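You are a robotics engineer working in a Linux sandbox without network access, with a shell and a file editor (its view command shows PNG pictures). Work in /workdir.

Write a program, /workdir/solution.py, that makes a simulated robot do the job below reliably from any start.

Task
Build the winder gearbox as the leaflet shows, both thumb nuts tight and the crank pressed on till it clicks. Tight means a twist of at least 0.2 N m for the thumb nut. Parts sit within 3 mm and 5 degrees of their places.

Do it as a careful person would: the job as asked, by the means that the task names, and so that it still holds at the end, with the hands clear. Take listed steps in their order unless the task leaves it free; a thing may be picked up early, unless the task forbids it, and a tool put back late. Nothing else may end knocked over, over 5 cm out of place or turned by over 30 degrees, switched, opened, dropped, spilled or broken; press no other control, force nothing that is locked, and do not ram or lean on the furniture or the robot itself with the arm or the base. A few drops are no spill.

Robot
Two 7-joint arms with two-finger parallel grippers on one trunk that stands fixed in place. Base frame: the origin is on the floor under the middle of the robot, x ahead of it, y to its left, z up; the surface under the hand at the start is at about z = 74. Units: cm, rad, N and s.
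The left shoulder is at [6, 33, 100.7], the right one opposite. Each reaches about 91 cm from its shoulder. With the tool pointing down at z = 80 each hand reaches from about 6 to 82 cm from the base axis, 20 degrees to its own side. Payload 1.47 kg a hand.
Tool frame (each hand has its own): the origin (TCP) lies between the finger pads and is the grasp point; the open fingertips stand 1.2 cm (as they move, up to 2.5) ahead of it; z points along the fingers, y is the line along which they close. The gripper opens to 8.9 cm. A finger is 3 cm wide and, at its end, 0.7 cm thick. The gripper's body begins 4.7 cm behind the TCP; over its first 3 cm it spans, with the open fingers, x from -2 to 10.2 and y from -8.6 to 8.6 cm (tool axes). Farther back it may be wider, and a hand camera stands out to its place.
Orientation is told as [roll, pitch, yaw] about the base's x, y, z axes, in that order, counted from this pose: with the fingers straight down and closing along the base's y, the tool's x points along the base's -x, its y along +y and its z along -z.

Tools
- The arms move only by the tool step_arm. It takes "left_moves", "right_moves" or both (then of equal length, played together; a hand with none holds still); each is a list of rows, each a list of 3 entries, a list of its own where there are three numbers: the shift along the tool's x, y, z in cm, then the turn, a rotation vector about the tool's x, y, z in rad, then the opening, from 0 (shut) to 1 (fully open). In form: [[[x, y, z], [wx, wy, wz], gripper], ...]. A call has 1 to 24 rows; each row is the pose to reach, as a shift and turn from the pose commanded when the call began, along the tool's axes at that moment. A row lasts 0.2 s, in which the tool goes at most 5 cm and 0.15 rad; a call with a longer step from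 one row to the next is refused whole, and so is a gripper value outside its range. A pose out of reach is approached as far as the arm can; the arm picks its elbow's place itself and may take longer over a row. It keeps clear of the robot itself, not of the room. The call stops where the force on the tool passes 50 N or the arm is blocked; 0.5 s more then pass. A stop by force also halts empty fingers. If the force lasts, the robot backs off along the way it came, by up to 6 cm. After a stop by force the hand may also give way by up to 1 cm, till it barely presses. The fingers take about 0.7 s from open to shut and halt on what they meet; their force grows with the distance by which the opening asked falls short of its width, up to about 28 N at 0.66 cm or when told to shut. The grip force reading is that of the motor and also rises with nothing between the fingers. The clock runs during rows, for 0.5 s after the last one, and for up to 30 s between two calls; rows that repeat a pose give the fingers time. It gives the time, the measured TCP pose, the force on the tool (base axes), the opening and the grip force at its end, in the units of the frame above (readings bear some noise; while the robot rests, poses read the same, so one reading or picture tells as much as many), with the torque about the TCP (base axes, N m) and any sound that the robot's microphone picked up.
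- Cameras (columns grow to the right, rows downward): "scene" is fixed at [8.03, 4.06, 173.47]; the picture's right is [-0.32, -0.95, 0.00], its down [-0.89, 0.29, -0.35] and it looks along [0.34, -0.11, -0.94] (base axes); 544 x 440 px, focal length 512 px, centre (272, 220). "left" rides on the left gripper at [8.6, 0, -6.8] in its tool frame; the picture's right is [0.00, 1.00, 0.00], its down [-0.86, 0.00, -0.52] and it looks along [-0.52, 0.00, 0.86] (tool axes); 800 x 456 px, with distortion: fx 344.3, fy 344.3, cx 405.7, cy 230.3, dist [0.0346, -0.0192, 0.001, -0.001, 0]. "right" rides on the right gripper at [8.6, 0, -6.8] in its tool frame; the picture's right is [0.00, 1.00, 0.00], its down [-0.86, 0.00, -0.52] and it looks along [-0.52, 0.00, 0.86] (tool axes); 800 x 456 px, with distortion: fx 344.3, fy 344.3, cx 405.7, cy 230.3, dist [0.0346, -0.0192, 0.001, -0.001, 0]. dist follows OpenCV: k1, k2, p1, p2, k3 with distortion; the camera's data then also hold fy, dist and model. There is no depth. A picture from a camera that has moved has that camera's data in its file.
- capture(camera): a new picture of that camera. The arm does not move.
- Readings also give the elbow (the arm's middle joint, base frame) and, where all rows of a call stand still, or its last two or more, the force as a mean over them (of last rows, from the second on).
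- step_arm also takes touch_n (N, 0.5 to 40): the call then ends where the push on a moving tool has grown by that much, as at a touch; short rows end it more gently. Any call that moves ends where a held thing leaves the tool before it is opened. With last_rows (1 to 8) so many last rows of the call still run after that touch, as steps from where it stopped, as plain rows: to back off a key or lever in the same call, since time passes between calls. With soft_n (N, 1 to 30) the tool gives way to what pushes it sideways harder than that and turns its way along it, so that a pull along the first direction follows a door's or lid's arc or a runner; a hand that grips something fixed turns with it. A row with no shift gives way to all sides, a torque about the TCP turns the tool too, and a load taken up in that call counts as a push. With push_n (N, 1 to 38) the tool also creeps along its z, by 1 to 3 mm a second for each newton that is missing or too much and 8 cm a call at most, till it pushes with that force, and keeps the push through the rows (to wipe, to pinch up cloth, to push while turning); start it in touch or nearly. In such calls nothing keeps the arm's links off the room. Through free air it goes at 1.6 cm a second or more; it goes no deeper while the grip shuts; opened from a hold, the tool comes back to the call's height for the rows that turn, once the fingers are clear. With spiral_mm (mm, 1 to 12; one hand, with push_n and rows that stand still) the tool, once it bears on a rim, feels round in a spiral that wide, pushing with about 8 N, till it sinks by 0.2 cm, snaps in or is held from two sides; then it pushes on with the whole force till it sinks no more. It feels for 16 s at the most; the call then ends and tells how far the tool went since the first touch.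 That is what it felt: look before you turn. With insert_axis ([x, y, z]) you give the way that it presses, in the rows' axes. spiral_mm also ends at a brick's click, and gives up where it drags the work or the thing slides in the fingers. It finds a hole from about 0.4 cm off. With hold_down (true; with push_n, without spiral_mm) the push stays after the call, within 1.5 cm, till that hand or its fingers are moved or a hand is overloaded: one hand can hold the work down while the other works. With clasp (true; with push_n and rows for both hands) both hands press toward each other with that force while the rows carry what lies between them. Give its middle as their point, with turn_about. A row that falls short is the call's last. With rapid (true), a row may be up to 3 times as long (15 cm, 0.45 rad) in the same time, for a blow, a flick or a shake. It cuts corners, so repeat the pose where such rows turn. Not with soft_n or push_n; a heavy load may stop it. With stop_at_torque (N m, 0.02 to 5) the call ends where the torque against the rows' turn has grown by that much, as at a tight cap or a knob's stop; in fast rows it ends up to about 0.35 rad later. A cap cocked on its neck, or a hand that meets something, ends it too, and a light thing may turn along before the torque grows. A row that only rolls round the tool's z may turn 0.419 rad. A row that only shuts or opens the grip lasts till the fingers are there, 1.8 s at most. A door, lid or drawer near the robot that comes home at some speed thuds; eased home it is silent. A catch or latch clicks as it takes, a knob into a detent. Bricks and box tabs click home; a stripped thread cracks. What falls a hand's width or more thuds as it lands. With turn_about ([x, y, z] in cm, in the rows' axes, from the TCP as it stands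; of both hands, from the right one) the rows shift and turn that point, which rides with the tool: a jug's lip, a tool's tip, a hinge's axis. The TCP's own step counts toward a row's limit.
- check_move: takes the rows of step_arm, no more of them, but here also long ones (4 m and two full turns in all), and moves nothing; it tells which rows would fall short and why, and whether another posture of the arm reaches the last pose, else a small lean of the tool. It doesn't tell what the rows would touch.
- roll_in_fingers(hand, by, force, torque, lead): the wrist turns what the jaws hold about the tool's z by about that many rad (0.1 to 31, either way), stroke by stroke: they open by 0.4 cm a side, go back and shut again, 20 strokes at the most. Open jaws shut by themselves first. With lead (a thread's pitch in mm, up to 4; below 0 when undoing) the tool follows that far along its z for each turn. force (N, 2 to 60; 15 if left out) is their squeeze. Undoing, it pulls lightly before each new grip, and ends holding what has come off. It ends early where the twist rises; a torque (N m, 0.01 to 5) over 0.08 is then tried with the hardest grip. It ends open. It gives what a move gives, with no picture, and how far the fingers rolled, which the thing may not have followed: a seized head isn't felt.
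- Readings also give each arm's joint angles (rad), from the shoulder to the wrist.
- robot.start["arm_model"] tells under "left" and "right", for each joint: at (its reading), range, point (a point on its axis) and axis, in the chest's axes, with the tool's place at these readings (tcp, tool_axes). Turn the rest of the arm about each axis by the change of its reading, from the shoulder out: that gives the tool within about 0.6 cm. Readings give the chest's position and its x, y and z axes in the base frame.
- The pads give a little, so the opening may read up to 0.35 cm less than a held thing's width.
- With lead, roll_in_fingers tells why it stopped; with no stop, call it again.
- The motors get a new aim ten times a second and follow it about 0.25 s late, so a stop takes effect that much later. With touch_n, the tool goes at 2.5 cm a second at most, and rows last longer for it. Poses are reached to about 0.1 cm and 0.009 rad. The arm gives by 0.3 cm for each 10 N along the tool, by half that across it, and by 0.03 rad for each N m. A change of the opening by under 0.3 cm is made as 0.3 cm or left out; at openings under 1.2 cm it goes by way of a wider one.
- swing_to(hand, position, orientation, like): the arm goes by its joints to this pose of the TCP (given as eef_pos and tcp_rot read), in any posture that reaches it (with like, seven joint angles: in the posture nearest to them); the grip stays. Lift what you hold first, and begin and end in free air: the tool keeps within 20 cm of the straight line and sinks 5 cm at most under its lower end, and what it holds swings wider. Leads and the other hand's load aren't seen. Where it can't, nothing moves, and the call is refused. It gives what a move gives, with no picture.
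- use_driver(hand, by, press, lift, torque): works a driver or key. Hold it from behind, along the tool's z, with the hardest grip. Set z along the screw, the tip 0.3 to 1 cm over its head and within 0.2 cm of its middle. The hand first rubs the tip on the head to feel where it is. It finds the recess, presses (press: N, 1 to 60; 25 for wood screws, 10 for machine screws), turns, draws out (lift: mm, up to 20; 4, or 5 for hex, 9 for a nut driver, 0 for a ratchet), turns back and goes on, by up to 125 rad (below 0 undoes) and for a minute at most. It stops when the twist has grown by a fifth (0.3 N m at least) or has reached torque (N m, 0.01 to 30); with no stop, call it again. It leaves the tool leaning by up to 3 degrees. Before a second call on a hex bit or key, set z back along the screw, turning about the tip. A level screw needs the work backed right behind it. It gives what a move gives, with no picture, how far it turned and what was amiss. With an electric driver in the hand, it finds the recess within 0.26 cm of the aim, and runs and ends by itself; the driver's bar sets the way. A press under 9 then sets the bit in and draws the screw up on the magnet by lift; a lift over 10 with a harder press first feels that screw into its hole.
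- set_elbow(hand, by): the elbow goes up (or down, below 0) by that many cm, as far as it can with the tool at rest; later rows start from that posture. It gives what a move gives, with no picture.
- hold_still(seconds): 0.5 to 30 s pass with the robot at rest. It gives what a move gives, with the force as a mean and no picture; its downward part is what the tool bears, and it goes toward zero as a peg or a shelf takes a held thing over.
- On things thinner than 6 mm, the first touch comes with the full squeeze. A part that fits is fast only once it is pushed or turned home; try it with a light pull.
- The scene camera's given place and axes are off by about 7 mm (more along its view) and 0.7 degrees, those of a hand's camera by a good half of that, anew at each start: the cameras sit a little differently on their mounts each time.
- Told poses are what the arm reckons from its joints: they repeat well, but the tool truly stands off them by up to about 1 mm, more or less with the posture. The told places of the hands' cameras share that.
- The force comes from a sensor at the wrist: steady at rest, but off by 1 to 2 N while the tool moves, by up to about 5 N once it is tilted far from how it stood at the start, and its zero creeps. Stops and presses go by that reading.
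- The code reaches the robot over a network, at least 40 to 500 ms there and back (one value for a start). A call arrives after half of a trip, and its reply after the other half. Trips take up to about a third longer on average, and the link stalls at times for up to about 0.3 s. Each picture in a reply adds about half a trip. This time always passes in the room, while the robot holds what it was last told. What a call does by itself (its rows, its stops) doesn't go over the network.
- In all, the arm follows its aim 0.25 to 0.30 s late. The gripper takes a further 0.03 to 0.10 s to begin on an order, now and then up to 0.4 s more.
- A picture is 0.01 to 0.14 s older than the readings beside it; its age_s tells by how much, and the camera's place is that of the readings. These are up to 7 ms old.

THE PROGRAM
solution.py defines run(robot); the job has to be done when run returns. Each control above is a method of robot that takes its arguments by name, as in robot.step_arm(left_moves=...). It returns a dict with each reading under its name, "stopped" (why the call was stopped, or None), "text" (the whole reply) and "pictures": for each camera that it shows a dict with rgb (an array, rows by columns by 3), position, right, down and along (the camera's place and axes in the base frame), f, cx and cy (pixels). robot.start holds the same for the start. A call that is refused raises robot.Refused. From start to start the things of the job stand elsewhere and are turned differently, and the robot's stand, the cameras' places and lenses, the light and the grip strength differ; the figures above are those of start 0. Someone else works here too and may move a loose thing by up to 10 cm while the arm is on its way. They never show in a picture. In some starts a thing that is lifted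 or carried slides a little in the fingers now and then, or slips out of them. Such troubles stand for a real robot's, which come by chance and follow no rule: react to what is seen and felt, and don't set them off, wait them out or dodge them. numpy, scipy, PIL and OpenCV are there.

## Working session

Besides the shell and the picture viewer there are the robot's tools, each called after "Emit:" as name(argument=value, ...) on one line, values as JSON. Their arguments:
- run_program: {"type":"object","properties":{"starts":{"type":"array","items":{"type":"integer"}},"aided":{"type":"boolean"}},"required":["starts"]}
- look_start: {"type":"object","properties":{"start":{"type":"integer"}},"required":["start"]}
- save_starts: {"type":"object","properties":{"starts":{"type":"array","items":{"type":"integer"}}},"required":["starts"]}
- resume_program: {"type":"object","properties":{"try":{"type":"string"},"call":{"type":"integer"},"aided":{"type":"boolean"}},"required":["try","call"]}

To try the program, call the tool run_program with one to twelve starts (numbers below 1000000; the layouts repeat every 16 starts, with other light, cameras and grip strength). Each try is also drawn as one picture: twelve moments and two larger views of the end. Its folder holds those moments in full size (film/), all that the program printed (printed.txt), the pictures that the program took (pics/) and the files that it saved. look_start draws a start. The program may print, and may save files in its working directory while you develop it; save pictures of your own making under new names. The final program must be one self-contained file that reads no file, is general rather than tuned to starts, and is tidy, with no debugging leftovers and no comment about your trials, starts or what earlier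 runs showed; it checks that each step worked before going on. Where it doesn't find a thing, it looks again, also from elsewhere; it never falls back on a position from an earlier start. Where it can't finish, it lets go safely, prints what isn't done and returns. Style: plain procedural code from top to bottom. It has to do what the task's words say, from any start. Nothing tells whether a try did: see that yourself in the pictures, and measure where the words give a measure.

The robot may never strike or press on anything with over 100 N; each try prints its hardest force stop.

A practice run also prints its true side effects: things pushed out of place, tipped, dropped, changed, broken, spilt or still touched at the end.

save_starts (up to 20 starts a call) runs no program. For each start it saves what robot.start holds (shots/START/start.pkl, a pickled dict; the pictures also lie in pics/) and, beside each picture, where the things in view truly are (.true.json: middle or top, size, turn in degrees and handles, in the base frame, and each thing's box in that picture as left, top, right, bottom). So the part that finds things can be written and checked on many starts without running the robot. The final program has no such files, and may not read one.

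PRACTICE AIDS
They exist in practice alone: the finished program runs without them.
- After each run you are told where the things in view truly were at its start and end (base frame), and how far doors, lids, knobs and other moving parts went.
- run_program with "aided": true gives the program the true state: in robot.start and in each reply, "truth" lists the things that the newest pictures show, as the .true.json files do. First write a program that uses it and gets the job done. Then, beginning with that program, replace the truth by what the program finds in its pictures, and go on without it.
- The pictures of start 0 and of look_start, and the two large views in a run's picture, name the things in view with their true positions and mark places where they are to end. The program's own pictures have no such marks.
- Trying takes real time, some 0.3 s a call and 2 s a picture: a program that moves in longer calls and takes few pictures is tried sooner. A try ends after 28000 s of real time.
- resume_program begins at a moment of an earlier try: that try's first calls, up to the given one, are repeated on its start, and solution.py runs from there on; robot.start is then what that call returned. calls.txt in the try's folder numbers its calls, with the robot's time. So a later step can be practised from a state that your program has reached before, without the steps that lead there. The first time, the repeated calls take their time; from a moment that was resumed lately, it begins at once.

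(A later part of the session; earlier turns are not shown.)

```bash
cd /workdir; cat src/70_fitting.py src/20_shapes.py
```

```text
# ---------------------------------------------------------------------------------------------
# Fitting the parts
# ---------------------------------------------------------------------------------------------

SHAFTS = (SEAT_PITCH, 0.0, -SEAT_PITCH)
SHAFT_TOPS = (7.45, 7.45, 9.3)
# The leaflet's steps: the part, its place (along the base and up), and the height at which it first meets others.
STEPS = ([("bearing", x, 1.5, BLOCK_TOP) for x in SHAFTS] + [(gear, x, 1.4, 2.6) for gear, x in zip(GEARS, SHAFTS)]
         + [("spacer", side * STUD_PITCH, BLOCK_TOP, STUD_TOP) for side in (1, -1)] + [("plate", 0.0, 6.0, STUD_TOP)]
         + [("bearing", x, 6.4, top) for x, top in zip(SHAFTS, SHAFT_TOPS)]
         + [("thumb nut", side * STUD_PITCH, 6.9, STUD_TOP) for side in (1, -1)] + [("crank", -SEAT_PITCH, 8.0, 9.3)])
ABOVE_ALL = 10.4
NUT_TORQUE, NUT_LEAD = 0.3, 1.25


def move_base(change):
    state["base"] = change @ state["base"]
    for hand in HANDS:
        state["base by"][hand] = change @ state["base by"][hand]
    for part in state["parts"]:
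        if part["placed"]:
            part["pose"] = change @ part["pose"]


def base_in_view(hand, view, guess):
    """Fits the base from a guess at its pose and notes where it stands. Tells whether it was found."""
    old = state["base by"][hand]
    blockers = [(guess @ inverse(old) @ p["pose"], BULK[p["kind"]]) for p in state["parts"] if p["placed"]]
    if hand in state["held"]:
        blockers.append((view["tool"] @ state["held"][hand]["pose"], BULK[state["held"][hand]["part"]["kind"]]))
    T, share, count = fit_pose([view], "base", guess, (0.2, 0.2, 0, 0, 0, 0.01), (10, 5, 2, 2), blockers=blockers)
    if share > 0.55 and count > 40:
        move_base(T @ inverse(old))
    return share > 0.55 and count > 40


def see_base(hand, view):
    """Measures the base's pose anew; it stands loose and may have slid."""
    if base_in_view(hand, view, state["base by"][hand]):
        return
    for distance in (18, 24):
        for view in look_around(hand, apply(state["base"], [0, DOT_SIDE, BLOCK_TOP]), 2, distance, 6.0):
            if any(base_in_view(hand, view, guess) for guess in base_guesses(view)):
                raise Trouble("the base had to be looked for")
    raise Trouble("the base is not to be seen")


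def bring_over(hand, place, entry):
    """Carries the held part to just above the height at which it enters, lined up by a picture.
    Returns the tool's pose with the part in its place."""
    kind = state["held"][hand]["part"]["kind"]
    goals, postures = fitting_poses(hand, kind, place)
    cameras = (inverse(state["base"]) @ goals @ [8.6, 0, 0, 1])[:, 0]
    k = np.argmin(np.abs(cameras) + 0.1 * np.abs(postures - joints(hand)).max(1))
    aside = -state["base"][:3, 1] * (6.5 if kind == "plate" else 3.0)
    high = shifted(goal_for(hand, state["base by"][hand] @ frame(place), goals[k]), UP * (ABOVE_ALL - place[2]) + aside)
    travel(hand, high, solve(hand, high, postures[k], forward(hand, postures[k])[0][:, 3, 2])[0][0])
    view = look(hand)
    see_held(hand, view)
    see_base(hand, view)
    goal = goal_for(hand, state["base by"][hand] @ frame(place), goals[k])
    glide(hand, shifted(goal, UP * (ABOVE_ALL - place[2])))
    lower(hand, goal[2, 3] + entry - place[2] + 0.35, 0.45)
    return goal


def held_axis(hand):
    return apply(state["aim"][hand], state["held"][hand]["pose"][:3, 3] if hand in state["held"] else np.zeros(3))


def wiggle(hand, radius, twist, force):
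    """Presses down lightly while the hand goes twice round a small circle and twists to and fro."""
    start, axis = state["aim"][hand], held_axis(hand)
    sizes = np.minimum(np.minimum(np.arange(1, 25) / 4, np.arange(23, -1, -1) / 2), 1)
    play(hand, [shifted(turned(start, turn(UP * twist * size * np.sin(0.4 * k)), axis), radius * size * level(0.62 * k))
                for k, size in enumerate(sizes)], push_n=force)


def work_in(hand, z, slack, twist):
    """Lowers the held part till the TCP is within slack of height z, and works it in where it meets a rim."""
    for radius, force in ((0.14, 3), (0.24, 3), (0.34, 4), (0.15, 6), (None, 7)):
        if lower(hand, z, force=force) < slack:
            return
        if radius:
            wiggle(hand, radius, twist, force + 0.5)
            if tool(hand)[2, 3] - z < slack:
                return
    raise Trouble(f"the {state['held'][hand]['part']['kind']} does not go in")


def leave_in_place(hand, place):
    part = let_go(hand, state["base"] @ frame(place))
    part["placed"] = True
    return part


def touch_top(hand, x, top, width):
    """Sets the fingertips, so far apart, on a fitted part. Returns the TCP's height for the part in its place."""
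    rise(hand, max(0.0, TABLE_Z + top + 1.2 + fingertip(width) - state["aim"][hand][2, 3]))
    if width != state["asked"][hand]:
        set_fingers(hand, width)
    axes = tool_axes(yaw_and_lean(state["aim"][hand][:3, :3])[0])
    goal = frame(apply(state["base by"][hand], (x, 0, top + fingertip(width))), axes)
    glide(hand, frame(np.append(goal[:2, 3], state["aim"][hand][2, 3]), axes))
    lower(hand, goal[2, 3] + 0.7, 0.45)
    lower(hand, goal[2, 3] - 0.45, force=3)
    return goal[2, 3]


def feel_top(hand, x, top, width, force=0):
    """Feels a fitted part, pressing it home if it stands high. Returns how much higher it is than it should be."""
    z = touch_top(hand, x, top, width)
    for radius in (0.15, 0.3, 0.45):
        if force and tool(hand)[2, 3] - z > 0.12:
            wiggle(hand, radius, 0, force)
    return tool(hand)[2, 3] - z


def confirm(part, off):
    """A part that is not at its height counts as loose again."""
    if not -0.3 < off < 0.2:
        part.update(placed=False, pose=shifted(part["pose"], UP * max(off, 0)))
        raise Trouble(f"the {part['kind']} is {off:.1f} cm off its height")


def seat_bearing(hand, goal, place):
    work_in(hand, goal[2, 3] + 0.3, 0.3, 0)
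    part = leave_in_place(hand, place)
    confirm(part, feel_top(hand, place[0], place[2] + 0.8, 1.45, 5))


def seat_gear(hand, goal, place):
    work_in(hand, goal[2, 3] - 0.3, 0.5, 0.15)
    part = leave_in_place(hand, place)
    confirm(part, feel_top(hand, place[0], place[2] + height_of(part["kind"]), 0))


def seat_spacer(hand, goal, place):
    work_in(hand, goal[2, 3] - 0.3, 0.55, 0)
    leave_in_place(hand, place)


def seat_plate(hand, goal, place):
    work_in(hand, goal[2, 3] - 0.3, 0.5, 0.012)
    part = leave_in_place(hand, place)
    for x in (5.95, -5.95):
        rise(hand, TABLE_Z + ABOVE_ALL + 2.5 - state["aim"][hand][2, 3])
        confirm(part, feel_top(hand, x, place[2] + 0.9, 0, 5))


def roll(hand, by):
    """Turns the nut between the fingers, stroke by stroke. Tells whether the twist reached the torque."""
    call("roll_in_fingers", hand, state["aim"][hand], hand=hand, by=by, force=15, torque=NUT_TORQUE, lead=NUT_LEAD * np.sign(by))
    state["aim"][hand], state["asked"][hand] = tool(hand), opening(hand)
    return "rose to the torque" in state["now"]["text"]


def screw_on(hand, goal, place):
    """Starts the held nut on its stud, runs it down and tightens it."""
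    if lower(hand, goal[2, 3], 0.06, 2.5) < 0.2:
        raise Trouble("the thumb nut has missed its stud")
    wiggle(hand, 0.1, 0, 3)
    start, axis = state["aim"][hand], held_axis(hand)
    play(hand, [turned(start, turn(-UP * 0.108 * k), axis) for k in range(1, 25)], push_n=4)
    part = leave_in_place(hand, place)
    width, off = TOP_GRIPS["thumb nut"][0], tool(hand)[2, 3] - goal[2, 3]
    for _ in range(3):
        grip = state["base by"][hand] @ frame(place + UP * (off + 0.2)) @ top_grip("thumb nut", 0)
        glide(hand, frame(np.append(grip[:2, 3], state["aim"][hand][2, 3]), state["aim"][hand][:3, :3]))
        lower(hand, grip[2, 3], 0.3)
        tight = roll(hand, 31) or roll(hand, 31)
        off = feel_top(hand, place[0], place[2] + 1.2, 1.2)
        if tight and abs(off) < 0.2:
            return
        if not -0.3 < off < 0.7:
            break
        rise(hand, 0.5)
        set_fingers(hand, width + PLAY)
    confirm(part, off if abs(off) > 0.3 else 0.3)


def press_on(hand, goal, place):
    """Slides the held crank onto its shaft and presses it till it clicks, at need with the fingertips."""
    work_in(hand, goal[2, 3] + 0.1, 0.35, 0)
    state["heard"] = ""
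    lower(hand, goal[2, 3] - 0.8, 0.08, 24)
    rise(hand, max(0.0, tool(hand)[2, 3] - state["aim"][hand][2, 3]))
    part = leave_in_place(hand, place)
    z = touch_top(hand, place[0], place[2] + 1.98, 0)
    for force in (28, 38):
        if not clicked() and tool(hand)[2, 3] - z < 0.6:
            lower(hand, z - 1.5, 0.08, force)
            z = touch_top(hand, place[0], place[2] + 1.98, 0)
    if not clicked():
        confirm(part, max(tool(hand)[2, 3] - z, 0.2))


def clicked():
    return "snap" in state["heard"] or "click" in state["heard"]


FITTINGS = {"bearing": seat_bearing, "spacer": seat_spacer, "plate": seat_plate, "thumb nut": screw_on, "crank": press_on}


# ---------------------------------------------------------------------------------------------
# The job
# ---------------------------------------------------------------------------------------------

def draw_back():
    """Takes each hand that is low up and out of whatever it is in."""
    for hand in HANDS:
        for _ in range(2):
            try:
                if hand not in state["held"] and tool(hand)[2, 3] < TABLE_Z + ABOVE_ALL and tool(hand)[2, 2] > -0.98:
                    glide(hand, backed(state["aim"][hand], 6), 1.0)
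                lowest = apply(state["aim"][hand], np.vstack([gripper_points(opening(hand)), load_of(hand)]))[:, 2].min()
                if lowest < TABLE_Z + ABOVE_ALL - 0.3:
                    rise(hand, TABLE_Z + ABOVE_ALL - lowest)
                break
            except Trouble as trouble:
                print(f"While drawing back: {trouble}.")


def attempt(action, times):
    """Runs an action till it works; after the last failure its trouble is passed on."""
    for left in reversed(range(times)):
        try:
            return action()
        except Trouble as trouble:
            print(f"Trouble: {trouble}.")
            if left == 0:
                raise
        finally:
            draw_back()


def install(kind, x, z, entry):
    place = np.array([x, 0.0, z])
    hand = fetch(kind, place)
    FITTINGS.get(kind, seat_gear)(hand, bring_over(hand, place, entry), place)


def withdraw(hand):
    if hand in state["held"]:
        put_down(hand, [])
    park(hand)


def run(robot):
    begin(robot)
    left = list(STEPS)
    try:
        attempt(survey, 3)
        while left:
            attempt(lambda: install(*left[0]), 12)
            left.pop(0)
    except Trouble:
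        print("Not fitted: " + ", ".join(step[0] for step in left) + ".")
    else:
        print("The gearbox is built: both thumb nuts are tight and the crank has clicked.")
    for hand in HANDS:
        try:
            attempt(lambda: withdraw(hand), 3)
        except Trouble:
            print(f"The {hand} hand could not be cleared.")
# ---------------------------------------------------------------------------------------------
# The parts. Each has its origin in the middle of its underside and its axis along z.
# ---------------------------------------------------------------------------------------------

TABLE_Z = 74.0
SEAT_PITCH, STUD_PITCH = 3.63, 8.26
SOLE_TOP, BLOCK_TOP, STUD_TOP = 1.0, 2.0, 7.5
DOT_SIDE, DOT_TOP = -3.33, 1.03
GEARS = ("spool pinion", "double gear", "crank gear")


def circle(radius, z, x=0.0, y=0.0, count=32):
    a = np.arange(count) * 2 * np.pi / count
    return np.c_[x + radius * np.cos(a), y + radius * np.sin(a), np.full(count, z)]


def drum(radius, z0, z1, x=0.0, bevel=0.0):
    rings = [circle(radius, z0 + bevel, x), circle(radius, z1 - bevel, x)]
    if bevel:
        rings += [circle(radius - bevel, z0, x), circle(radius - bevel, z1, x)]
    return np.vstack(rings)


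def slab(length, width, corner, z0, z1):
    return np.vstack([circle(corner, z, sx * (length / 2 - corner), sy * (width / 2 - corner), 20)
                      for z in (z0, z1) for sx in (-1, 1) for sy in (-1, 1)])


def wheel(count, tip, z0, z1):
    """A disc and its teeth, which run to a ridge at both ends."""
    root = tip - 0.45
    tooth = [(r, side * half, z) for r, half in ((root - 0.05, 0.19), (tip - 0.2, 0.15), (tip, 0.08))
             for side in (-1, 1) for z in (z0 + 0.15, z1 - 0.15)]
    tooth += [(r, 0.0, z) for r in (root, tip) for z in (z0, z1)]
    return [drum(root, z0, z1)] + [np.array(tooth) @ turn(UP * 2 * np.pi * k / count).T for k in range(count)]


def knurled(count, tip, height):
    rib = np.array([(r, side * half, z) for r, half in ((tip - 0.13, 0.14), (tip, 0.05)) for side in (-1, 1) for z in (0, height)])
    return [drum(tip - 0.09, 0, height)] + [rib @ turn(UP * 2 * np.pi * k / count).T for k in range(count)]


def shaft(length):
    return [drum(0.485, 0, length, bevel=0.1), drum(0.7, 0.9, 4.55)]


# Convex pieces whose union is the part.
PIECES = {
    "bearing": [drum(1.3, 0, 0.8)],
    "thumb nut": knurled(20, 1.4, 1.2),
    "spacer": [drum(0.8, 0, 4.0)],
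    "spool pinion": shaft(6.05) + wheel(12, 1.38, 1.2, 2.2),
    "double gear": shaft(6.05) + wheel(24, 2.6, 1.2, 2.2) + wheel(12, 1.38, 2.1, 3.6),
    "crank gear": shaft(7.9) + wheel(24, 2.6, 2.45, 3.45),
    "plate": [slab(18.8, 4.4, 1.0, 0, 0.9)],
    "crank": [drum(1.0, 0, 1.35, bevel=0.04),
              np.vstack([drum(radius, 1.24, 1.98, x, bevel=0.04) for radius, x in ((1.0, 0), (0.8, 4.2))]),
              drum(0.73, 1.8, 4.6, 4.2, bevel=0.12)],
}
# The same with smooth wheels.
BULK = dict(PIECES, **{"thumb nut": [drum(1.38, 0, 1.2)],
                       "spool pinion": shaft(6.05) + [drum(1.33, 1.2, 2.2)],
                       "double gear": shaft(6.05) + [drum(2.55, 1.2, 2.2), drum(1.33, 2.2, 3.6)],
                       "crank gear": shaft(7.9) + [drum(2.55, 2.45, 3.45)]})
COLOUR = {"bearing": "red", "thumb nut": "brass", "spacer": "white", "spool pinion": "yellow",
          "double gear": "teal", "crank gear": "orange", "plate": "purple", "crank": "orange"}
TEETH = {"thumb nut": 20, "spool pinion": 12, "double gear": 12, "crank gear": 24}

# The base's x runs from its CRANK end to its SPOOL end, its coloured dots lie toward -y.
SOLE = slab(21.95, 8.93, 0.5, 0, SOLE_TOP)
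BLOCK = slab(18.8, 4.4, 1.0, SOLE_TOP, BLOCK_TOP)
STUDS = [drum(0.42, BLOCK_TOP, STUD_TOP, side * STUD_PITCH) for side in (-1, 1)]
DOTS = {"orange": -SEAT_PITCH, "teal": 0.0, "yellow": SEAT_PITCH}


def body_of(kind):
    return np.vstack(BULK[kind])


def height_of(kind):
    return body_of(kind)[:, 2].max()


def fingertip(width):
    """How far the fingertips stand ahead of the TCP at this opening."""
    return np.sqrt(5.5 ** 2 - (width / 2 - 0.93) ** 2) - 2.99


def gripper_boxes(width):
    """The gripper as boxes (lowest corner, highest corner) in the tool frame, fingers first."""
    tip, y = fingertip(width), width / 2
    half = [((-1.5, y, tip - 4.1), (1.5, y + 0.7, tip)),
            ((-0.8, y, tip - 4.2), (0.8, y + 1.3, tip - 1.0)),
            ((-1.5, y + 0.1, -5.0), (1.5, y + 1.8, tip - 4.0)),
            ((-0.8, y + 1.0, -7.0), (0.8, y + 3.4, tip - 5.0)),
            ((-0.8, y + 2.0, -8.5), (0.8, min(y + 5.1, 8.7), tip - 6.2))]
    mirrored = [((lo[0], -hi[1], lo[2]), (hi[0], -lo[1], hi[2])) for lo, hi in half]
    body = [((-2.6, -5.2, -8.0), (2.6, 5.2, -4.7)), ((-3.9, -5.2, -17.0), (3.9, 5.2, -8.0)),
            ((-5.9, -1.8, -12.4), (-3.0, 1.8, -8.0)), ((7.0, -1.4, -10.2), (10.6, 1.4, -6.4)),
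            ((3.0, -0.6, -13.0), (8.0, 0.6, -9.0))]
    return np.array(half + mirrored + body, float)


def box_corners(boxes):
    pick = np.array([(i, j, k) for i in (0, 1) for j in (0, 1) for k in (0, 1)])
    return boxes[:, pick, np.arange(3)]
```

Emit:
resume_program(try="022_start3", call=429)

```text
start 3: the program ran to its end; ended at 906 s after 35 calls; force stops 0; side effects: none; picture: runs/023_start3/film.png
truly, at the start (base frame, cm): crank gear middle [55.7, 22.0, 78.2], turned 23.0 degrees; double gear middle [47.2, -10.1, 77.0], turned -170.0 degrees; spool pinion middle [44.7, 23.0, 77.0], turned -168.0 degrees; ball bearing middle [50.3, -23.6, 74.4], turned -36.0 degrees; ball bearing middle [63.0, -21.4, 74.4], turned 175.0 degrees; ball bearing middle [55.4, -34.5, 74.4], turned 64.0 degrees; ball bearing middle [43.7, -22.4, 74.4], turned -2.0 degrees; ball bearing middle [73.8, -34.3, 74.4], turned -84.0 degrees; ball bearing middle [60.8, -32.8, 74.4], turned 64.0 degrees; bearing plate middle [44.4, 9.3, 74.4], turned -78.0 degrees; spacer tube middle [72.7, 20.9, 76.0], turned -50.0 degrees; spacer tube middle [59.3, 34.1, 76.0], turned 82.0 degrees; thumb nut middle [71.6, -5.7, 74.6], turned 51.0 degrees; thumb nut middle [45.8, -33.3, 74.6], turned -127.0 degrees; crank middle [45.9, 30.6, 74.9], turned -92.0 degrees; gear holder middle [60.2, 15.8, 74.7], turned -88.0 degrees
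truly, at the end (base frame, cm): crank gear middle [58.5, -3.5, 79.2], turned -140.0 degrees; double gear middle [58.5, -7.1, 78.3], turned 164.0 degrees; spool pinion middle [58.4, -10.8, 78.3], turned -156.0 degrees; ball bearing middle [58.5, -7.1, 75.9], turned -45.0 degrees; ball bearing middle [58.4, -10.7, 75.9], turned 171.0 degrees; ball bearing middle [58.5, -7.1, 80.8], turned 74.0 degrees; ball bearing middle [58.5, -3.5, 75.9], turned 172.0 degrees; ball bearing middle [58.5, -3.5, 80.8], turned 108.0 degrees; ball bearing middle [58.4, -10.8, 80.8], turned -104.0 degrees; bearing plate middle [58.5, -7.1, 80.4], turned -90.0 degrees; spacer tube middle [58.4, -15.3, 78.0], turned 99.0 degrees; spacer tube middle [58.5, 1.1, 78.0], turned -98.0 degrees; thumb nut middle [58.4, -15.3, 81.5], turned -173.0 degrees; thumb nut middle [45.8, -33.3, 74.6], turned -127.0 degrees; crank middle [45.9, 30.6, 74.9], turned -92.0 degrees; gearbox base middle [58.5, -7.1, 77.8], turned -90.0 degrees
truly, parts that move: brown mailer right front ear turns from 90 (shut) to 0 (open) degrees: -0 at the start, -0 to -0 on the way, -0 at the end; brown mailer right inner wall turns from 90 (shut) to 0 (open) degrees: 0 at the start, 0 to 0 on the way, 0 at the end
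```

```bash
cd /workdir; cut -c1-230 runs/023_start3/log.txt | sed 's/F \[.*q \[/q [/' | head -90
```

```text
CASE (45.7, -33.3) -0.25 [-0.917 -0.342  0.842  2.318  0.288  1.074  1.267]
  #430 841s swin r [45.72, -33.31, 95.0] [0.0, 0.002, 1.625] q [-0.901 -0.337  0.829  2.32   0.279  1.072  1.279]
   swivel -0.24 clearance 7.1 [  5.09 -25.59 129.51]
  #431 842s step r [45.68, -33.28, 91.44] [0.004, 0.0, 1.634] q [-0.908 -0.271  0.867  2.381  0.251  0.958  1.302]
   swivel -0.20 clearance 6.9 [  6.4 -27.  129.8]
  #432 844s step r [45.68, -33.22, 88.01] [0.004, 0.0, 1.632] q [-0.925 -0.188  0.908  2.433  0.201  0.838  1.347]
   swivel -0.15 clearance 6.5 [  7.9  -28.7  130.09]
  #433 845s step r [45.68, -33.31, 84.49] [0.004, 0.0, 1.634] q [-0.953 -0.07   0.946  2.475  0.087  0.712  1.435]
   swivel -0.06 clearance 3.9 [ 10.09 -31.39 130.1 ]
  #434 847s step r [45.67, -33.33, 84.5] [0.002, 0.0, 1.632] q [-0.951 -0.072  0.946  2.477  0.089  0.712  1.435]
   swivel -0.06 clearance 4.0 [ 10.   -31.31 130.11]
  #435 849s step r [45.68, -33.34, 84.02] [0.002, 0.0, 1.632] q [-0.955 -0.054  0.948  2.48   0.068  0.696  1.45 ]
   swivel -0.04 clearance 3.5 [ 10.3  -31.7  130.11]
  #436 852s step r [45.67, -33.31, 83.5] [0.004, 0.0, 1.632] q [-0.956 -0.033  0.949  2.485  0.042  0.679  1.47 ]
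   swivel -0.03 clearance 3.0 [ 10.7  -32.22 130.09]
CASE (45.7, -33.3) -0.55 [-1.341 -0.647  1.15   2.287  0.624  1.225  0.992]
  #437 854s swin r [45.75, -33.31, 94.97] [-0.004, 0.005, 1.628] q [-1.307 -0.611  1.136  2.293  0.588  1.196  1.025]
   swivel -0.52 clearance 9.6 [  6.71 -17.29 126.  ]
  #438 855s step r [45.71, -33.3, 91.49] [-0.002, 0.003, 1.628] q [-1.337 -0.572  1.218  2.354  0.607  1.089  1.025]
   swivel -0.51 clearance 9.5 [  7.49 -17.89 126.3 ]
  #439 856s step r [45.64, -33.28, 87.98] [0.0, 0.002, 1.628] q [-1.401 -0.539  1.333  2.405  0.641  0.981  1.016]
   swivel -0.50 clearance 9.7 [  8.71 -18.39 126.51]
  #440 857s step r [45.65, -33.29, 84.46] [0.0, 0.004, 1.628] q [-1.51  -0.49   1.489  2.442  0.661  0.862  1.012]
   swivel -0.47 clearance 9.7 [ 10.41 -19.29 126.8 ]
  #441 859s step r [45.66, -33.31, 84.49] [-0.002, 0.004, 1.628] q [-1.506 -0.49   1.485  2.443  0.663  0.86   1.012]
   swivel -0.47 clearance 9.7 [ 10.41 -19.29 126.8 ]
  #442 862s step r [45.66, -33.33, 83.98] [-0.002, 0.004, 1.628] q [-1.527 -0.485  1.513  2.447  0.668  0.843  1.009]
   swivel -0.47 clearance 9.7 [ 10.69 -19.38 126.82]
  #443 865s step r [45.67, -33.31, 83.53] [-0.002, 0.004, 1.628] q [-1.546 -0.482  1.538  2.45   0.674  0.829  1.007]
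   swivel -0.46 clearance 9.8 [ 10.92 -19.5  126.79]
CASE (45.7, -20) -0.25 [-0.767 -0.299  1.012  2.249  0.288  1.073  1.595]
  #444 867s swin r [45.73, -20.05, 94.94] [0.0, -0.003, 1.629] q [-0.737 -0.284  0.984  2.25   0.272  1.066  1.607]
   swivel -0.23 clearance 9.6 [  4.89 -26.1  129.6 ]
  #445 868s step r [45.67, -19.93, 91.53] [0.004, -0.004, 1.63] q [-0.757 -0.216  1.038  2.311  0.234  0.956  1.646]
   swivel -0.18 clearance 8.5 [  6.41 -27.2  129.89]
  #446 869s step r [45.74, -19.95, 87.96] [0.004, -0.004, 1.63] q [-0.794 -0.105  1.101  2.363  0.131  0.833  1.726]
   swivel -0.09 clearance 6.5 [  8.79 -29.2  130.12]
  #447 870s step r [45.74, -19.98, 84.47] [0.002, -0.004, 1.632] q [-0.806  0.051  1.121  2.403 -0.065  0.719  1.874]
   swivel 0.05 clearance 3.2 [ 12.   -32.39 129.8 ]
  #448 872s step r [45.72, -20.01, 84.48] [0.002, -0.004, 1.63] q [-0.806  0.049  1.121  2.403 -0.061  0.717  1.873]
   swivel 0.04 clearance 3.3 [ 12.   -32.41 129.88]
  #449 875s step r [45.72, -20.01, 84.01] [0.002, -0.004, 1.63] q [-0.799  0.068  1.114  2.409 -0.089  0.705  1.892]
   swivel 0.06 clearance 2.9 [ 12.4 -32.8 129.8]
  #450 878s step r [45.7, -20.01, 83.47] [0.002, -0.004, 1.63] q [-0.787  0.094  1.101  2.412 -0.127  0.691  1.922]
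   swivel 0.08 clearance 2.4 [ 12.89 -33.3  129.61]
CASE (60, -33) -0.4 [ 0.926  0.465 -1.102  1.762  0.445  1.193  1.208]
  #451 881s swin r [60.0, -33.0, 95.06] [0.0, 0.002, 1.631] q [ 0.902  0.443 -1.066  1.763  0.415  1.183  1.229]
   swivel -0.38 clearance 7.8 [ 18.78 -24.21 126.09]
  #452 882s step r [60.01, -33.05, 91.56] [0.002, 0.002, 1.629] q [ 0.878  0.48  -1.026  1.819  0.456  1.105  1.203]
   swivel -0.39 clearance 8.1 [ 19.58 -23.61 125.39]
  #453 884s step r [60.01, -33.02, 88.0] [0.002, 0.002, 1.629] q [ 0.846  0.525 -0.977  1.862  0.504  1.028  1.173]
   swivel -0.42 clearance 8.4 [ 20.7 -23.  124.6]
  #454 885s step r [59.97, -33.01, 84.54] [0.002, 0.002, 1.629] q [ 0.81   0.576 -0.925  1.892  0.557  0.958  1.14 ]
   swivel -0.43 clearance 8.6 [ 21.91 -22.4  123.59]
  #455 887s step r [59.96, -33.02, 84.54] [0.0, 0.002, 1.629] q [ 0.812  0.574 -0.925  1.894  0.557  0.956  1.14 ]
   swivel -0.43 clearance 8.7 [ 21.78 -22.38 123.6 ]
  #456 890s step r [59.98, -33.0, 83.99] [0.0, 0.002, 1.629] q [ 0.806  0.583 -0.916  1.897  0.565  0.946  1.134]
   swivel -0.44 clearance 8.8 [ 21.99 -22.3  123.4 ]
  #457 892s step r [59.95, -33.01, 83.46] [0.0, 0.002, 1.629] q [ 0.799  0.592 -0.908  1.901  0.574  0.935  1.129]
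   swivel -0.44 clearance 8.7 [ 22.2  -22.2  123.19]
CASE (38, -25) -0.4 [-0.594 -0.639  0.736  2.511  0.449  1.172  1.361]
  #458 895s swin r [37.95, -24.98, 94.95] [0.0, -0.003, 1.627] q [-0.571 -0.628  0.717  2.515  0.436  1.164  1.375]
   swivel -0.39 clearance 13.4 [ -3.91 -22.5  126.69]
  #459 896s step r [37.98, -24.96, 91.53] [0.002, -0.003, 1.627] q [-0.572 -0.578  0.764  2.581  0.456  1.049  1.379]
   swivel -0.38 clearance 13.0 [ -2.8  -23.02 127.31]
  #460 898s step r [37.97, -24.99, 88.04] [0.0, -0.003, 1.627] q [-0.585 -0.506  0.822  2.641  0.468  0.918  1.388]
   swivel -0.36 clearance 12.3 [ -1.1  -23.71 128.12]
  #461 899s step r [37.97, -24.94, 84.54] [0.002, -0.003, 1.627] q [-0.614 -0.407  0.894  2.686  0.461  0.775  1.41 ]
   swivel -0.31 clearance 11.2 [  1.4  -24.7  128.91]
  #462 901s step r [37.96, -24.95, 84.57] [0.0, -0.003, 1.627] q [-0.613 -0.408  0.892  2.688  0.463  0.773  1.41 ]
   swivel -0.31 clearance 11.2 [  1.3  -24.7  128.91]
  #463 903s step r [37.96, -25.04, 84.04] [0.0, -0.003, 1.627] q [-0.62  -0.389  0.902  2.695  0.457  0.75   1.412]
   swivel -0.30 clearance 11.0 [  1.81 -24.9  129.  ]
  #464 906s step r [38.06, -25.03, 83.49] [0.0, -0.003, 1.627] q [-0.632 -0.367  0.918  2.697  0.449  0.724  1.421]
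   swivel -0.29 clearance 10.7 [  2.4  -25.22 129.19]
```

```bash
cd /workdir; cat work/dev.py | head -60; cat src/30_views.py | head -130
```

```text
import glob,pickle,json,time
for _f in sorted(glob.glob('/workdir/src/*.py')): exec(compile(open(_f).read(),_f,'exec'),globals())
np.set_printoptions(precision=3,suppress=True,linewidth=200)
def corr(c): return frame(c[:3],turn(c[3:]))
def pkl_view(f,hand,c):
    d=pickle.load(open(f,'rb')); l=d['last']
    tool=frame(l[hand+'_eef_pos'],Rotation.from_euler('xyz',l[hand+'_tcp_rot']).as_matrix()@FINGERS_DOWN)
    return make_view(d['pic'],corr(c),1,tool,l[hand+'_grip_width'])
def overlay(view,items,size=260,zoom=3,centre=None,blockers=()):
    hid=hidden_mask(view,blockers); ms=[match_outline(view,k,T,hid,2)+[T] for k,T in items]
    if centre is None: 
        k,T=items[0]; centre=project(view,apply(T,np.vstack(PIECES[k]).mean(0) if k in PIECES else np.zeros(3)))
    o=np.array(centre)-size/2
    M=np.array([[zoom,0,-o[0]*zoom],[0,zoom,-o[1]*zoom]])
    im=cv2.warpAffine((view['rgb'][:,:,::-1]**0.8*255).astype(np.uint8),M,(int(size*zoom),int(size*zoom)),flags=cv2.INTER_CUBIC)
    for pts,n,e,f,T in ms:
        px=project(view,apply(T,pts)); ok=f&(np.abs(((px-e)*n).sum(1))<1)
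        for p,k in zip(px,ok): cv2.circle(im,tuple(((p-o)*zoom*8).astype(int)),6,(0,255,0) if k else (255,0,255),-1,cv2.LINE_AA,3)
    return im
def grid(ims,cols,name='/workdir/work/m.png'):
    ims=list(ims)
    while len(ims)%cols: ims.append(ims[0]*0)
    cv2.imwrite(name,np.vstack([np.hstack(ims[k:k+cols]) for k in range(0,len(ims),cols)]))
def survey_views(d):
    return {h:[make_view(p,np.eye(4),1,T,w) for hh,p,T,w in pickle.load(open(d+'/survey.pkl','rb')) if hh==h] for h in HANDS}
NAMES={'ball bearing':'bearing','spacer tube':'spacer','bearing plate':'plate'}
def truth(n):
    out=[]
    for f in glob.glob(f'/workdir/shots/{n%16}/pics/*.true.json'):
        d=json.load(open(f))
        for t in (d if isinstance(d,list) else d['things']):
            k=NAMES.get(t['name'],t['name'])
            if 'centre' in t and not any(k==o[0] and np.linalg.norm(o[1]-t['centre'])<0.3 for o in out): out.append((k,np.array(t['centre']),t.get('tilt'),t.get('yaw')))
    return out
def box_centre(k,T):
    P=np.vstack(BULK[k]); return apply(T,(P.min(0)+P.max(0))/2)
def load_view(d,k,C=None,B=None):
    hand,p,c,b,T,w=pickle.load(open(f'{d}/v{k:03d}.pkl','rb')); p['rgb']=cv2.imdecode(p['rgb'],1)
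    v=make_view(p,c if C is None else C[hand],b if B is None else B[hand],T,w); v['hand']=hand; v['id']=k; return v
def load_ck(d,name):
    s,calls,nv=pickle.load(open(f'{d}/ck_{name}.pkl','rb')); state.update(s); return nv
def all_views(d):
    n=load_ck(d,'survey'); return [load_view(d,k,state['correction'],state['balance']) for k in range(1,n+1)]
# ---------------------------------------------------------------------------------------------
# Pictures, and fitting a shape's outline to their edges
# ---------------------------------------------------------------------------------------------

# Middle and half width of the hue (degrees), and the least saturation.
HUES = {"red": (0, 15, 0.28), "orange": (24, 12, 0.30), "brass": (42, 13, 0.38), "yellow": (48, 14, 0.36),
        "teal": (186, 20, 0.22), "purple": (260, 32, 0.22)}


def make_view(picture, correction, balance, tool, width):
    told = frame(picture["position"],
                 Rotation.from_matrix(np.array([picture[k] for k in ("right", "down", "along")]).T).as_matrix())
    rgb = cv2.GaussianBlur(picture["rgb"].astype(np.float32) / 255, (0, 0), 0.6) * np.float32(balance)
    lens = np.array([[picture["f"], 0, picture["cx"]], [0, picture.get("fy", picture["f"]), picture["cy"]], [0, 0, 1]])
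    return {"told": told, "pose": told @ correction, "rgb": rgb, "lens": lens,
            "dist": np.array(picture.get("dist", np.zeros(5)), float), "tool": tool, "width": width, "maps": {}}


def white_balance(views):
    """The gains that make the brightest things in the views, paper for the most part, a light grey."""
    colours = np.vstack([view["rgb"][::4, ::4].reshape(-1, 3) for view in views])
    lightness = colours.min(1)
    return [0.76, 0.75, 0.735] / np.median(colours[lightness >= np.percentile(lightness, 93)], 0)


def project(view, points):
    X = (np.asarray(points, float) - view["pose"][:3, 3]) @ view["pose"][:3, :3]
    depth = np.maximum(X[..., 2], 0.5)
    x, y = X[..., 0] / depth, X[..., 1] / depth
    k1, k2, p1, p2, k3 = view["dist"]
    r2 = np.minimum(x * x + y * y, 2.2)
    gain = 1 + r2 * (k1 + r2 * (k2 + r2 * k3))
    K = view["lens"]
    return np.stack([(x * gain + 2 * p1 * x * y + p2 * (r2 + 2 * x * x)) * K[0, 0] + K[0, 2],
                     (y * gain + p1 * (r2 + 2 * y * y) + 2 * p2 * x * y) * K[1, 1] + K[1, 2]], -1)


def rays(view, pixels):
    x = cv2.undistortPoints(np.array(pixels, float).reshape(-1, 1, 2), view["lens"], view["dist"]).reshape(-1, 2)
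    return np.c_[x, np.ones(len(x))] @ view["pose"][:3, :3].T


def on_plane(view, pixels, z):
    eye, d = view["pose"][:3, 3], rays(view, pixels)
    return eye + d * (z - eye[2]) / np.minimum(d[:, 2:], -1e-3)


def in_picture(view, pixels, margin=0):
    rows, columns = view["rgb"].shape[:2]
    return ((pixels[..., 0] >= margin) & (pixels[..., 0] <= columns - 1 - margin)
            & (pixels[..., 1] >= margin) & (pixels[..., 1] <= rows - 1 - margin))


def sample(image, pixels):
    grid = np.asarray(pixels, np.float32).reshape(len(pixels), -1, 2)
    values = cv2.remap(image, grid[..., 0], grid[..., 1], cv2.INTER_LINEAR, borderMode=cv2.BORDER_REPLICATE)
    return values.reshape(pixels.shape[:-1] + image.shape[2:])


def ramp(x, low, high):
    return np.clip((x - low) / (high - low), 0, 1)


def colour_map(view, colour):
    """How well each pixel matches a colour, from 0 to 1."""
    maps = view["maps"]
    if "hsv" not in maps:
        maps["hsv"] = cv2.split(cv2.cvtColor(view["rgb"], cv2.COLOR_RGB2HSV))
    if colour not in maps:
        hue, saturation, value = maps["hsv"]
        if colour in HUES:
            middle, half, least = HUES[colour]
            off = np.abs((hue - middle + 180) % 360 - 180)
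            maps[colour] = (ramp(off, half + 4, half - 4) * ramp(saturation, 0.6 * least, 1.4 * least)
                            * ramp(value, 0.03, 0.08))
        elif colour == "green":
            r, g, b = cv2.split(view["rgb"] + 0.02)
            maps[colour] = ramp(np.log(g / np.maximum(r, b)), 0.04, 0.14)
        elif colour == "grey":
            maps[colour] = 1 - colour_map(view, "green")
        elif colour == "bright":
            maps[colour] = np.log(view["rgb"].mean(2) + 0.04)
        elif colour == "any":
            maps[colour] = np.log(view["rgb"] + 0.1) * 0.7
        elif colour == "dark":
            maps[colour] = -colour_map(view, "bright")
        elif colour == "white":
            maps[colour] = 0.6 * np.log(view["rgb"].min(2) + 0.04) - 0.5 * colour_map(view, "green")
    return maps[colour]


def draw_pieces(mask, view, T, pieces, origin=(0, 0), scale=1.0):
    for piece in pieces:
        pixels = (project(view, apply(T, piece)) - origin) * scale
        hull = cv2.convexHull(np.clip(pixels * 16, -1e6, 1e6).astype(np.int32))
        cv2.fillConvexPoly(mask, hull, 1, cv2.LINE_8, 4)
    return mask


def hidden_mask(view, blockers=()):
    """The pixels behind the hand's own fingers or behind other shapes, given as (pose, pieces)."""
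    if "fingers" not in view["maps"]:
        view["maps"]["fingers"] = draw_pieces(np.zeros(view["rgb"].shape[:2], np.uint8), view, view["tool"],
                                              box_corners(gripper_boxes(view["width"])[:11]))
    mask = view["maps"]["fingers"].copy()
    for T, pieces in blockers:
        draw_pieces(mask, view, T, pieces)
    return cv2.dilate(mask, np.ones((5, 5), np.uint8))


def silhouette(view, T, pieces, covered_by=(), spacing=2.5):
    """Points of the pieces (in their own frame) on their outline in the picture, with outward normals."""
    starts, ends = [], []
    for piece in pieces:
        hull = cv2.convexHull(project(view, apply(T, piece)).astype(np.float32), returnPoints=False).ravel()
        starts.append(piece[hull])
        ends.append(piece[np.roll(hull, -1)])
    starts, ends = np.vstack(starts), np.vstack(ends)
    a, b = project(view, apply(T, starts)), project(view, apply(T, ends))
    length = np.linalg.norm(b - a, axis=1) + 1e-9
    passed = np.cumsum(length)
    marks = np.arange(spacing / 2, passed[-1], max(spacing, passed[-1] / 3000))
    edge = np.searchsorted(passed, marks)
    points = ends[edge] + (starts - ends)[edge] * ((passed[edge] - marks) / length[edge])[:, None]
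    normals = ((b - a) / length[:, None])[edge][:, ::-1] * [1, -1]
    if len(pieces) + len(covered_by) > 1:
        pixels = project(view, apply(T, points))
        low = np.clip(pixels.min(0) - 4, -50, 900)
        size = ((np.clip(pixels.max(0) + 4, low + 1, 950) - low) * 3).astype(int) + 1
        mask = draw_pieces(np.zeros(size[::-1], np.uint8), view, T, list(pieces) + list(covered_by), low, 3)
```

```bash
cd /workdir; sed -n 130,240p src/30_views.py; cat src/35_finding.py
```

```text
        mask = draw_pieces(np.zeros(size[::-1], np.uint8), view, T, list(pieces) + list(covered_by), low, 3)
        free = np.ones(len(points), bool)
        for out in (0.6, 2.0):
            at = np.clip(np.round((pixels + normals * out - low) * 3).astype(int), 0, size - 1)
            free &= mask[at[:, 1], at[:, 0]] == 0
        points, normals = points[free], normals[free]
    return points, normals


def ring_edge(view, T, radius, z, x=0.0, y=0.0, inward=False, spacing=2.0):
    points, normals = silhouette(view, T, [circle(radius, z, x, y, 64)], spacing=spacing)
    return points, -normals if inward else normals


def outline(view, kind, T):
    """The edges that a shape shows, as (points, normals, the colour on their inner side)."""
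    if kind == "base":
        points, normals = silhouette(view, T, [SOLE], STUDS + [BLOCK], 10.0)
        upper = points[:, 2] > SOLE_TOP - 0.01
        return ([ring_edge(view, T, 0.49, DOT_TOP, x, DOT_SIDE) + (colour,) for colour, x in DOTS.items()]
                + [silhouette(view, T, [BLOCK], STUDS, 8.0) + ("dark",), (points[upper], normals[upper], "grey")])
    height = PIECES[kind][0][:, 2].max()
    face = height if apply(inverse(T), view["pose"][:3, 3])[2] > height / 2 else 0.0
    if kind == "bearing":
        seal = abs(face - 0.015)
        return [ring_edge(view, T, 1.11, seal) + ("red",), ring_edge(view, T, 0.7, seal, inward=True) + ("red",)]
    if kind == "thumb nut":
        return [silhouette(view, T, PIECES[kind], spacing=3.5) + ("any",),
                ring_edge(view, T, 0.43, face, inward=True, spacing=1.5) + ("bright",)]
    if kind == "spacer":
        points, normals = silhouette(view, T, PIECES[kind])
        beyond = np.abs(points[:, 2] - face) > 0.01
        return [(points[beyond], normals[beyond], "any"), ring_edge(view, T, 0.8, face) + ("any",),
                ring_edge(view, T, 0.43, face, inward=True) + ("any",)]
    if kind == "crank":
        hub, arm, handle = PIECES[kind]
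        return [silhouette(view, T, [hub, arm], [handle]) + ("orange",),
                silhouette(view, T, [handle], [hub, arm]) + ("dark",)]
    if kind == "plate":
        holes = [(1.35, x) for x in DOTS.values()] + [(0.46, side * STUD_PITCH) for side in (-1, 1)]
        return ([silhouette(view, T, PIECES[kind], spacing=6.0) + ("any",)]
                + [ring_edge(view, T, radius, height, x, spacing=5.0) + ("any",) for radius, x in holes])
    return [silhouette(view, T, PIECES[kind], spacing=2.0) + (COLOUR[kind],)]


def find_edges(view, pixels, normals, colour, reach):
    """Along each normal: the offset at which the colour ends, and whether it does end there."""
    steps = np.arange(-reach - 3, reach + 3.1, 0.5)
    line = pixels[:, None] + normals[:, None] * steps[:, None]
    profile = sample(colour_map(view, colour), line)
    drop = profile[:, 4:-8] - profile[:, 8:-4]
    if colour == "any":
        drop = np.linalg.norm(drop, axis=2)
    best = np.argmax(drop * np.exp(-0.5 * (steps[6:-6] / reach) ** 2), 1)
    rows = np.arange(len(pixels))
    found = drop[rows, best] > (0.25 if colour in HUES else 0.10)
    window = sample(view["rgb"], line)[rows[:, None], best[:, None] + 6 + np.arange(-4, 5)]
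    change = np.einsum("nkc,nc->nk", np.diff(window, axis=1), window[:, -1] - window[:, 0])
    weight = np.maximum(change, 0) ** 2 + 1e-12
    return steps[best + 6] + weight @ np.arange(-1.75, 2, 0.5) / weight.sum(1), found


def match_outline(view, kind, T, hidden, reach):
    """The outline's visible points, their normals, the edge pixels found for them and which were found."""
    matches = [(np.zeros((0, 3)), np.zeros((0, 2)), np.zeros((0, 2)), np.zeros(0, bool))]
    for points, normals, colour in outline(view, kind, T):
        pixels = project(view, apply(T, points))
        seen = in_picture(view, pixels, 4)
        seen[seen] = hidden[pixels[seen, 1].astype(int), pixels[seen, 0].astype(int)] == 0
        if seen.any():
            offset, found = find_edges(view, pixels[seen], normals[seen], colour, reach)
            matches.append((points[seen], normals[seen], pixels[seen] + normals[seen] * offset[:, None], found))
    return [np.concatenate(column) for column in zip(*matches)]


def fit_pose(views, kind, T, doubt, reaches=(8, 4, 2, 2), axes=None, pivot=None, blockers=()):
    """Moves a shape onto its edges in the views. doubt: how far the pose may be off, as shifts along and
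    turns about the axes. Returns the pose, the share of the outline that fits and its count of points."""
    axes = T[:3, :3] if axes is None else axes
    pivot = apply(T, PIECES[kind][0].mean(0) if kind in PIECES else np.zeros(3)) if pivot is None else pivot
    doubt = np.maximum(np.array(doubt, float), 1e-6)
    hidden = [hidden_mask(view, blockers) for view in views]

    def moved(d):
        return shifted(turned(T, turn(axes @ d[3:]), pivot), axes @ d[:3])

    def misses(d, matches):
        pose = moved(d)
        return np.concatenate([((project(view, apply(pose, points)) - edges) * normals).sum(1)
                               for view, (points, normals, edges, _) in zip(views, matches)])

    d = np.zeros(6)
    for reach in reaches:
        matches = [match_outline(view, kind, moved(d), mask, reach) for view, mask in zip(views, hidden)]
        found = np.concatenate([m[3] for m in matches])
        if found.sum() < 8:
            return T, 0.0, len(found)
        miss = misses(d, matches)
        J = np.stack([misses(d + 1e-4 * e, matches) - miss for e in np.eye(6)], 1) / 1e-4
        step = np.zeros(6)
        for scale in (reach, reach / 2, reach / 4, reach / 4):
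            weight = found / (1 + ((miss + J @ step) / max(scale, 0.5)) ** 2) ** 2
            step = -np.linalg.solve(J.T @ (J * weight[:, None]) + np.diag(doubt ** -2),
                                    J.T @ (weight * miss) + d / doubt ** 2)
        d = d + step
    return moved(d), np.mean(found & (np.abs(misses(d, matches)) < 1.0)), len(found)


# ---------------------------------------------------------------------------------------------
# Finding the base and the parts in pictures
# ---------------------------------------------------------------------------------------------

# The tilts (degrees, about its x) in which each part can rest, and the area (cm2) that its colour covers.
RESTS = {"bearing": (0,), "thumb nut": (0,), "spacer": (0, 90), "spool pinion": (0, 103), "double gear": (0, 31, 118),
         "crank gear": (0, 50, 116), "plate": (0,), "crank": (90, -90)}
AREAS = {"bearing": (0.6, 4), "thumb nut": (2, 11), "spacer": (1.2, 11), "spool pinion": (3, 16), "double gear": (8, 34),
         "crank gear": (8, 36), "plate": (25, 130), "crank": (3, 16)}


def patch_map(view, colour):
    """Like colour_map; white counts where it stands out from its surroundings."""
    if colour != "white":
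        return colour_map(view, colour)
    if "white patches" not in view["maps"]:
        size = int(3.2 * view["lens"][0, 0] / max(view["pose"][2, 3] - TABLE_Z - 4, 8)) | 1
        raised = cv2.morphologyEx(colour_map(view, colour), cv2.MORPH_TOPHAT, np.ones((size, size), np.uint8))
        view["maps"]["white patches"] = ramp(raised, 0.2, 0.5) * ramp(view["maps"]["hsv"][1], 0.36, 0.22)
    return view["maps"]["white patches"]


def patches(view, colour, z, least, most):
    """The middles (pixels) of the patches of a colour that would cover such an area at height z."""
    mask = ((patch_map(view, colour) > 0.5) & (hidden_mask(view) == 0)).astype(np.uint8)
    _, _, stats, middles = cv2.connectedComponentsWithStats(cv2.morphologyEx(mask, cv2.MORPH_CLOSE, np.ones((3, 3), np.uint8)))
    if len(middles) < 2:
        return np.zeros((0, 2))
    d = rays(view, middles[1:])
    depth = (z - view["pose"][2, 3]) / np.minimum(d[:, 2], -1e-3)
    area = stats[1:, cv2.CC_STAT_AREA] * (depth / view["lens"][0, 0]) ** 2 / np.linalg.norm(d, axis=1)
    return middles[1:][(area > least) & (area < most) & (stats[1:, cv2.CC_STAT_AREA] >= 6)]


def base_guesses(view):
    """Poses of the base that would explain three coloured dots in a row."""
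    z = TABLE_Z + DOT_TOP
    dots = [patches(view, colour, z, 0.2, 1.3) for colour in DOTS]
    if min(map(len, dots)) == 0:
        return []
    first, middle, last = [on_plane(view, pixels, z) for pixels in dots]
    rows = [(a, b, c) for a in first for b in middle if np.linalg.norm(a - b) < 1.2 * SEAT_PITCH for c in last
            if abs(np.linalg.norm(c - a) - 2 * SEAT_PITCH) < 0.5 and np.linalg.norm((a + c) / 2 - b) < 0.25]
    return [frame(b, turn(UP * heading(c - a))) @ frame((0, -DOT_SIDE, -DOT_TOP)) for a, b, c in rows]


def spot_base(view):
    """The bare base's pose in one view, or None."""
    best, least = None, 0.55
    for guess in base_guesses(view):
        T, share, count = fit_pose([view], "base", guess, (0.3, 0.3, 0.4, 0.01, 0.01, 0.03), (5, 3, 2))
        if share > least and count > 50:
            best, least = T, share
    return best


def calibrate(views):
    """How one hand's camera really sits on its mount, and the base's pose as that hand finds it."""
    sightings = [(view, T) for view, T in zip(views, map(spot_base, views)) if T is not None]
    if len(sightings) < 3:
        return None
    first, x = sightings[-1][1], np.zeros(9)
    doubt = np.array([0.5] * 3 + [0.006] * 3 + [2, 2, 0.1])

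    def poses(x):
        return (frame(x[:3], turn(x[3:6])),
                frame((first[0, 3] + x[6], first[1, 3] + x[7], TABLE_Z), turn(UP * (heading(first[:, 0]) + x[8]))))

    def misses(x, matches):
        (correction, base), result = poses(x), [3 * x / doubt]
        for (view, _), (points, normals, edges, found) in zip(sightings, matches):
            pixels = project(dict(view, pose=view["told"] @ correction), apply(base, points))
            result.append(((pixels - edges) * normals).sum(1)[found])
        return np.concatenate(result)

    matches = [match_outline(view, "base", T, hidden_mask(view), 2) for view, T in sightings]
    return poses(least_squares(misses, x, loss="soft_l1", x_scale=doubt, args=(matches,)).x)


def inner_points(kind):
    """Points of a part that show its colour from any side."""
    if kind in ("bearing", "thumb nut"):
        return circle(0.87, PIECES[kind][0][:, 2].max(), count=12)
    if kind == "spacer":
        return np.vstack([circle(0.62, 4.0, count=8)] + [circle(0.35, z, count=3) for z in (0.5, 1.5, 2.5, 3.2)])
    pieces = BULK[kind][:2] if kind == "crank" else BULK[kind]
    points = np.vstack([p - 0.25 * np.clip((p - p.mean(0)) / (np.ptp(p, axis=0) / 2), -1, 1) for p in pieces])
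    return np.vstack([points[::7]] + [(p[::31] + p.mean(0)) / 2 for p in pieces])


def resting_poses(kind):
    """The ways in which a part can rest on the table, each with the middle of its colour over the origin."""
    poses = []
    for tilt in RESTS[kind]:
        for yaw in np.arange(24) * np.pi / 12 if tilt or kind in ("plate", "crank") else [0.0]:
            R = turn(UP * yaw) @ turn([np.radians(tilt), 0, 0])
            middle = R @ inner_points(kind).mean(0)
            poses.append(frame((-middle[0], -middle[1], TABLE_Z - (body_of(kind) @ R[2]).min()), R))
    return np.array(poses)


def middle_of(kind, T):
    return apply(T, inner_points(kind).mean(0))


def refine(views, kind, T, slack=1.0, blockers=()):
    """Fits a resting part closely, its teeth too. Returns its pose and the share of its outline that fits."""
    lean, height = 0.06 * (kind == "crank"), 0.15 * (kind in GEARS + ("crank", "spacer"))
    axes = np.array([T[:3, 0], cross(UP, T[:3, 0]), UP]).T
    fits = []
    for phase in np.arange(0, 2 * np.pi / TEETH[kind] - 0.01, np.pi / 24) if kind in TEETH else [0.0]:
        guess = T @ frame(axes=turn(UP * phase))
        if T[2, 2] > 0.999 or kind == "crank":
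            doubt = (slack, slack, height, lean, lean, 0.2 * (kind not in ("bearing", "spacer")))
            fits.append(fit_pose(views, kind, guess, doubt, (8, 4, 2, 2), axes, middle_of(kind, T), blockers))
        else:
            doubt = (slack, slack, slack, 0.15, 0.15, 0.2 * (kind in TEETH))
            fits.append(fit_pose(views, kind, guess, doubt, (8, 4, 2, 2), None, middle_of(kind, T), blockers))
    return max(fits, key=lambda fit: fit[1])[:2]


def find_parts(views, kind, most, allowed):
    """Up to so many parts of a kind, the likeliest first, as (pose, score). allowed(places) tells
    where one may be."""
    rests, inner = resting_poses(kind), inner_points(kind)
    heights = rests[:, 2, :3] @ inner.mean(0) + rests[:, 2, 3]
    guesses = [np.zeros((0, 4, 4))]
    for view in views:
        for pixel in patches(view, COLOUR[kind], heights.mean(), *AREAS[kind]):
            eye, d = view["pose"][:3, 3], rays(view, pixel)[0]
            places = eye + d * (heights[:, None] - eye[2]) / d[2]
            poses = rests.copy()
            poses[:, :2, 3] += places[:, :2]
            guesses.append(poses[allowed(places)])
    guesses = np.concatenate(guesses)
    if len(guesses) == 0:
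        return []
    points = inner @ guesses[:, :3, :3].transpose(0, 2, 1) + guesses[:, None, :3, 3]
    hits, sights = [], []
    for view in views:
        pixels = project(view, points)
        near = 25 / np.maximum(np.linalg.norm(points.mean(1) - view["pose"][:3, 3], axis=1), 25)
        seen = near[:, None] * in_picture(view, pixels) * (sample(hidden_mask(view), pixels) == 0)
        hits.append((seen * sample(patch_map(view, COLOUR[kind]), pixels)).mean(1))
        sights.append(seen.mean(1))
    score, middles, found = np.sum(hits, 0) / (np.sum(sights, 0) + 0.1), points.mean(1), []
    while score.max() > 0.3 and len(found) < most + 3:
        here = np.linalg.norm(middles - middles[score.argmax()], axis=1) < (6 if kind == "plate" else 2.2)
        best_views = [views[k] for k in np.argsort([-hit[score.argmax()] for hit in hits])[:4]]
        upright = guesses[:, 2, 2] > 0.999
        picks = {np.argmax(score * group) for group in (here & upright, here & ~upright) if (score * group).max() > 0.3}
        fits = [refine(best_views, kind, guesses[k]) + (score[k],) for k in picks]
        T, share, colour = max(fits, key=lambda fit: fit[1] * fit[2])
        found.append((T, np.sqrt(share * colour)))
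        score[here] = 0
    return sorted(found, key=lambda fit: -fit[1])[:most]
```

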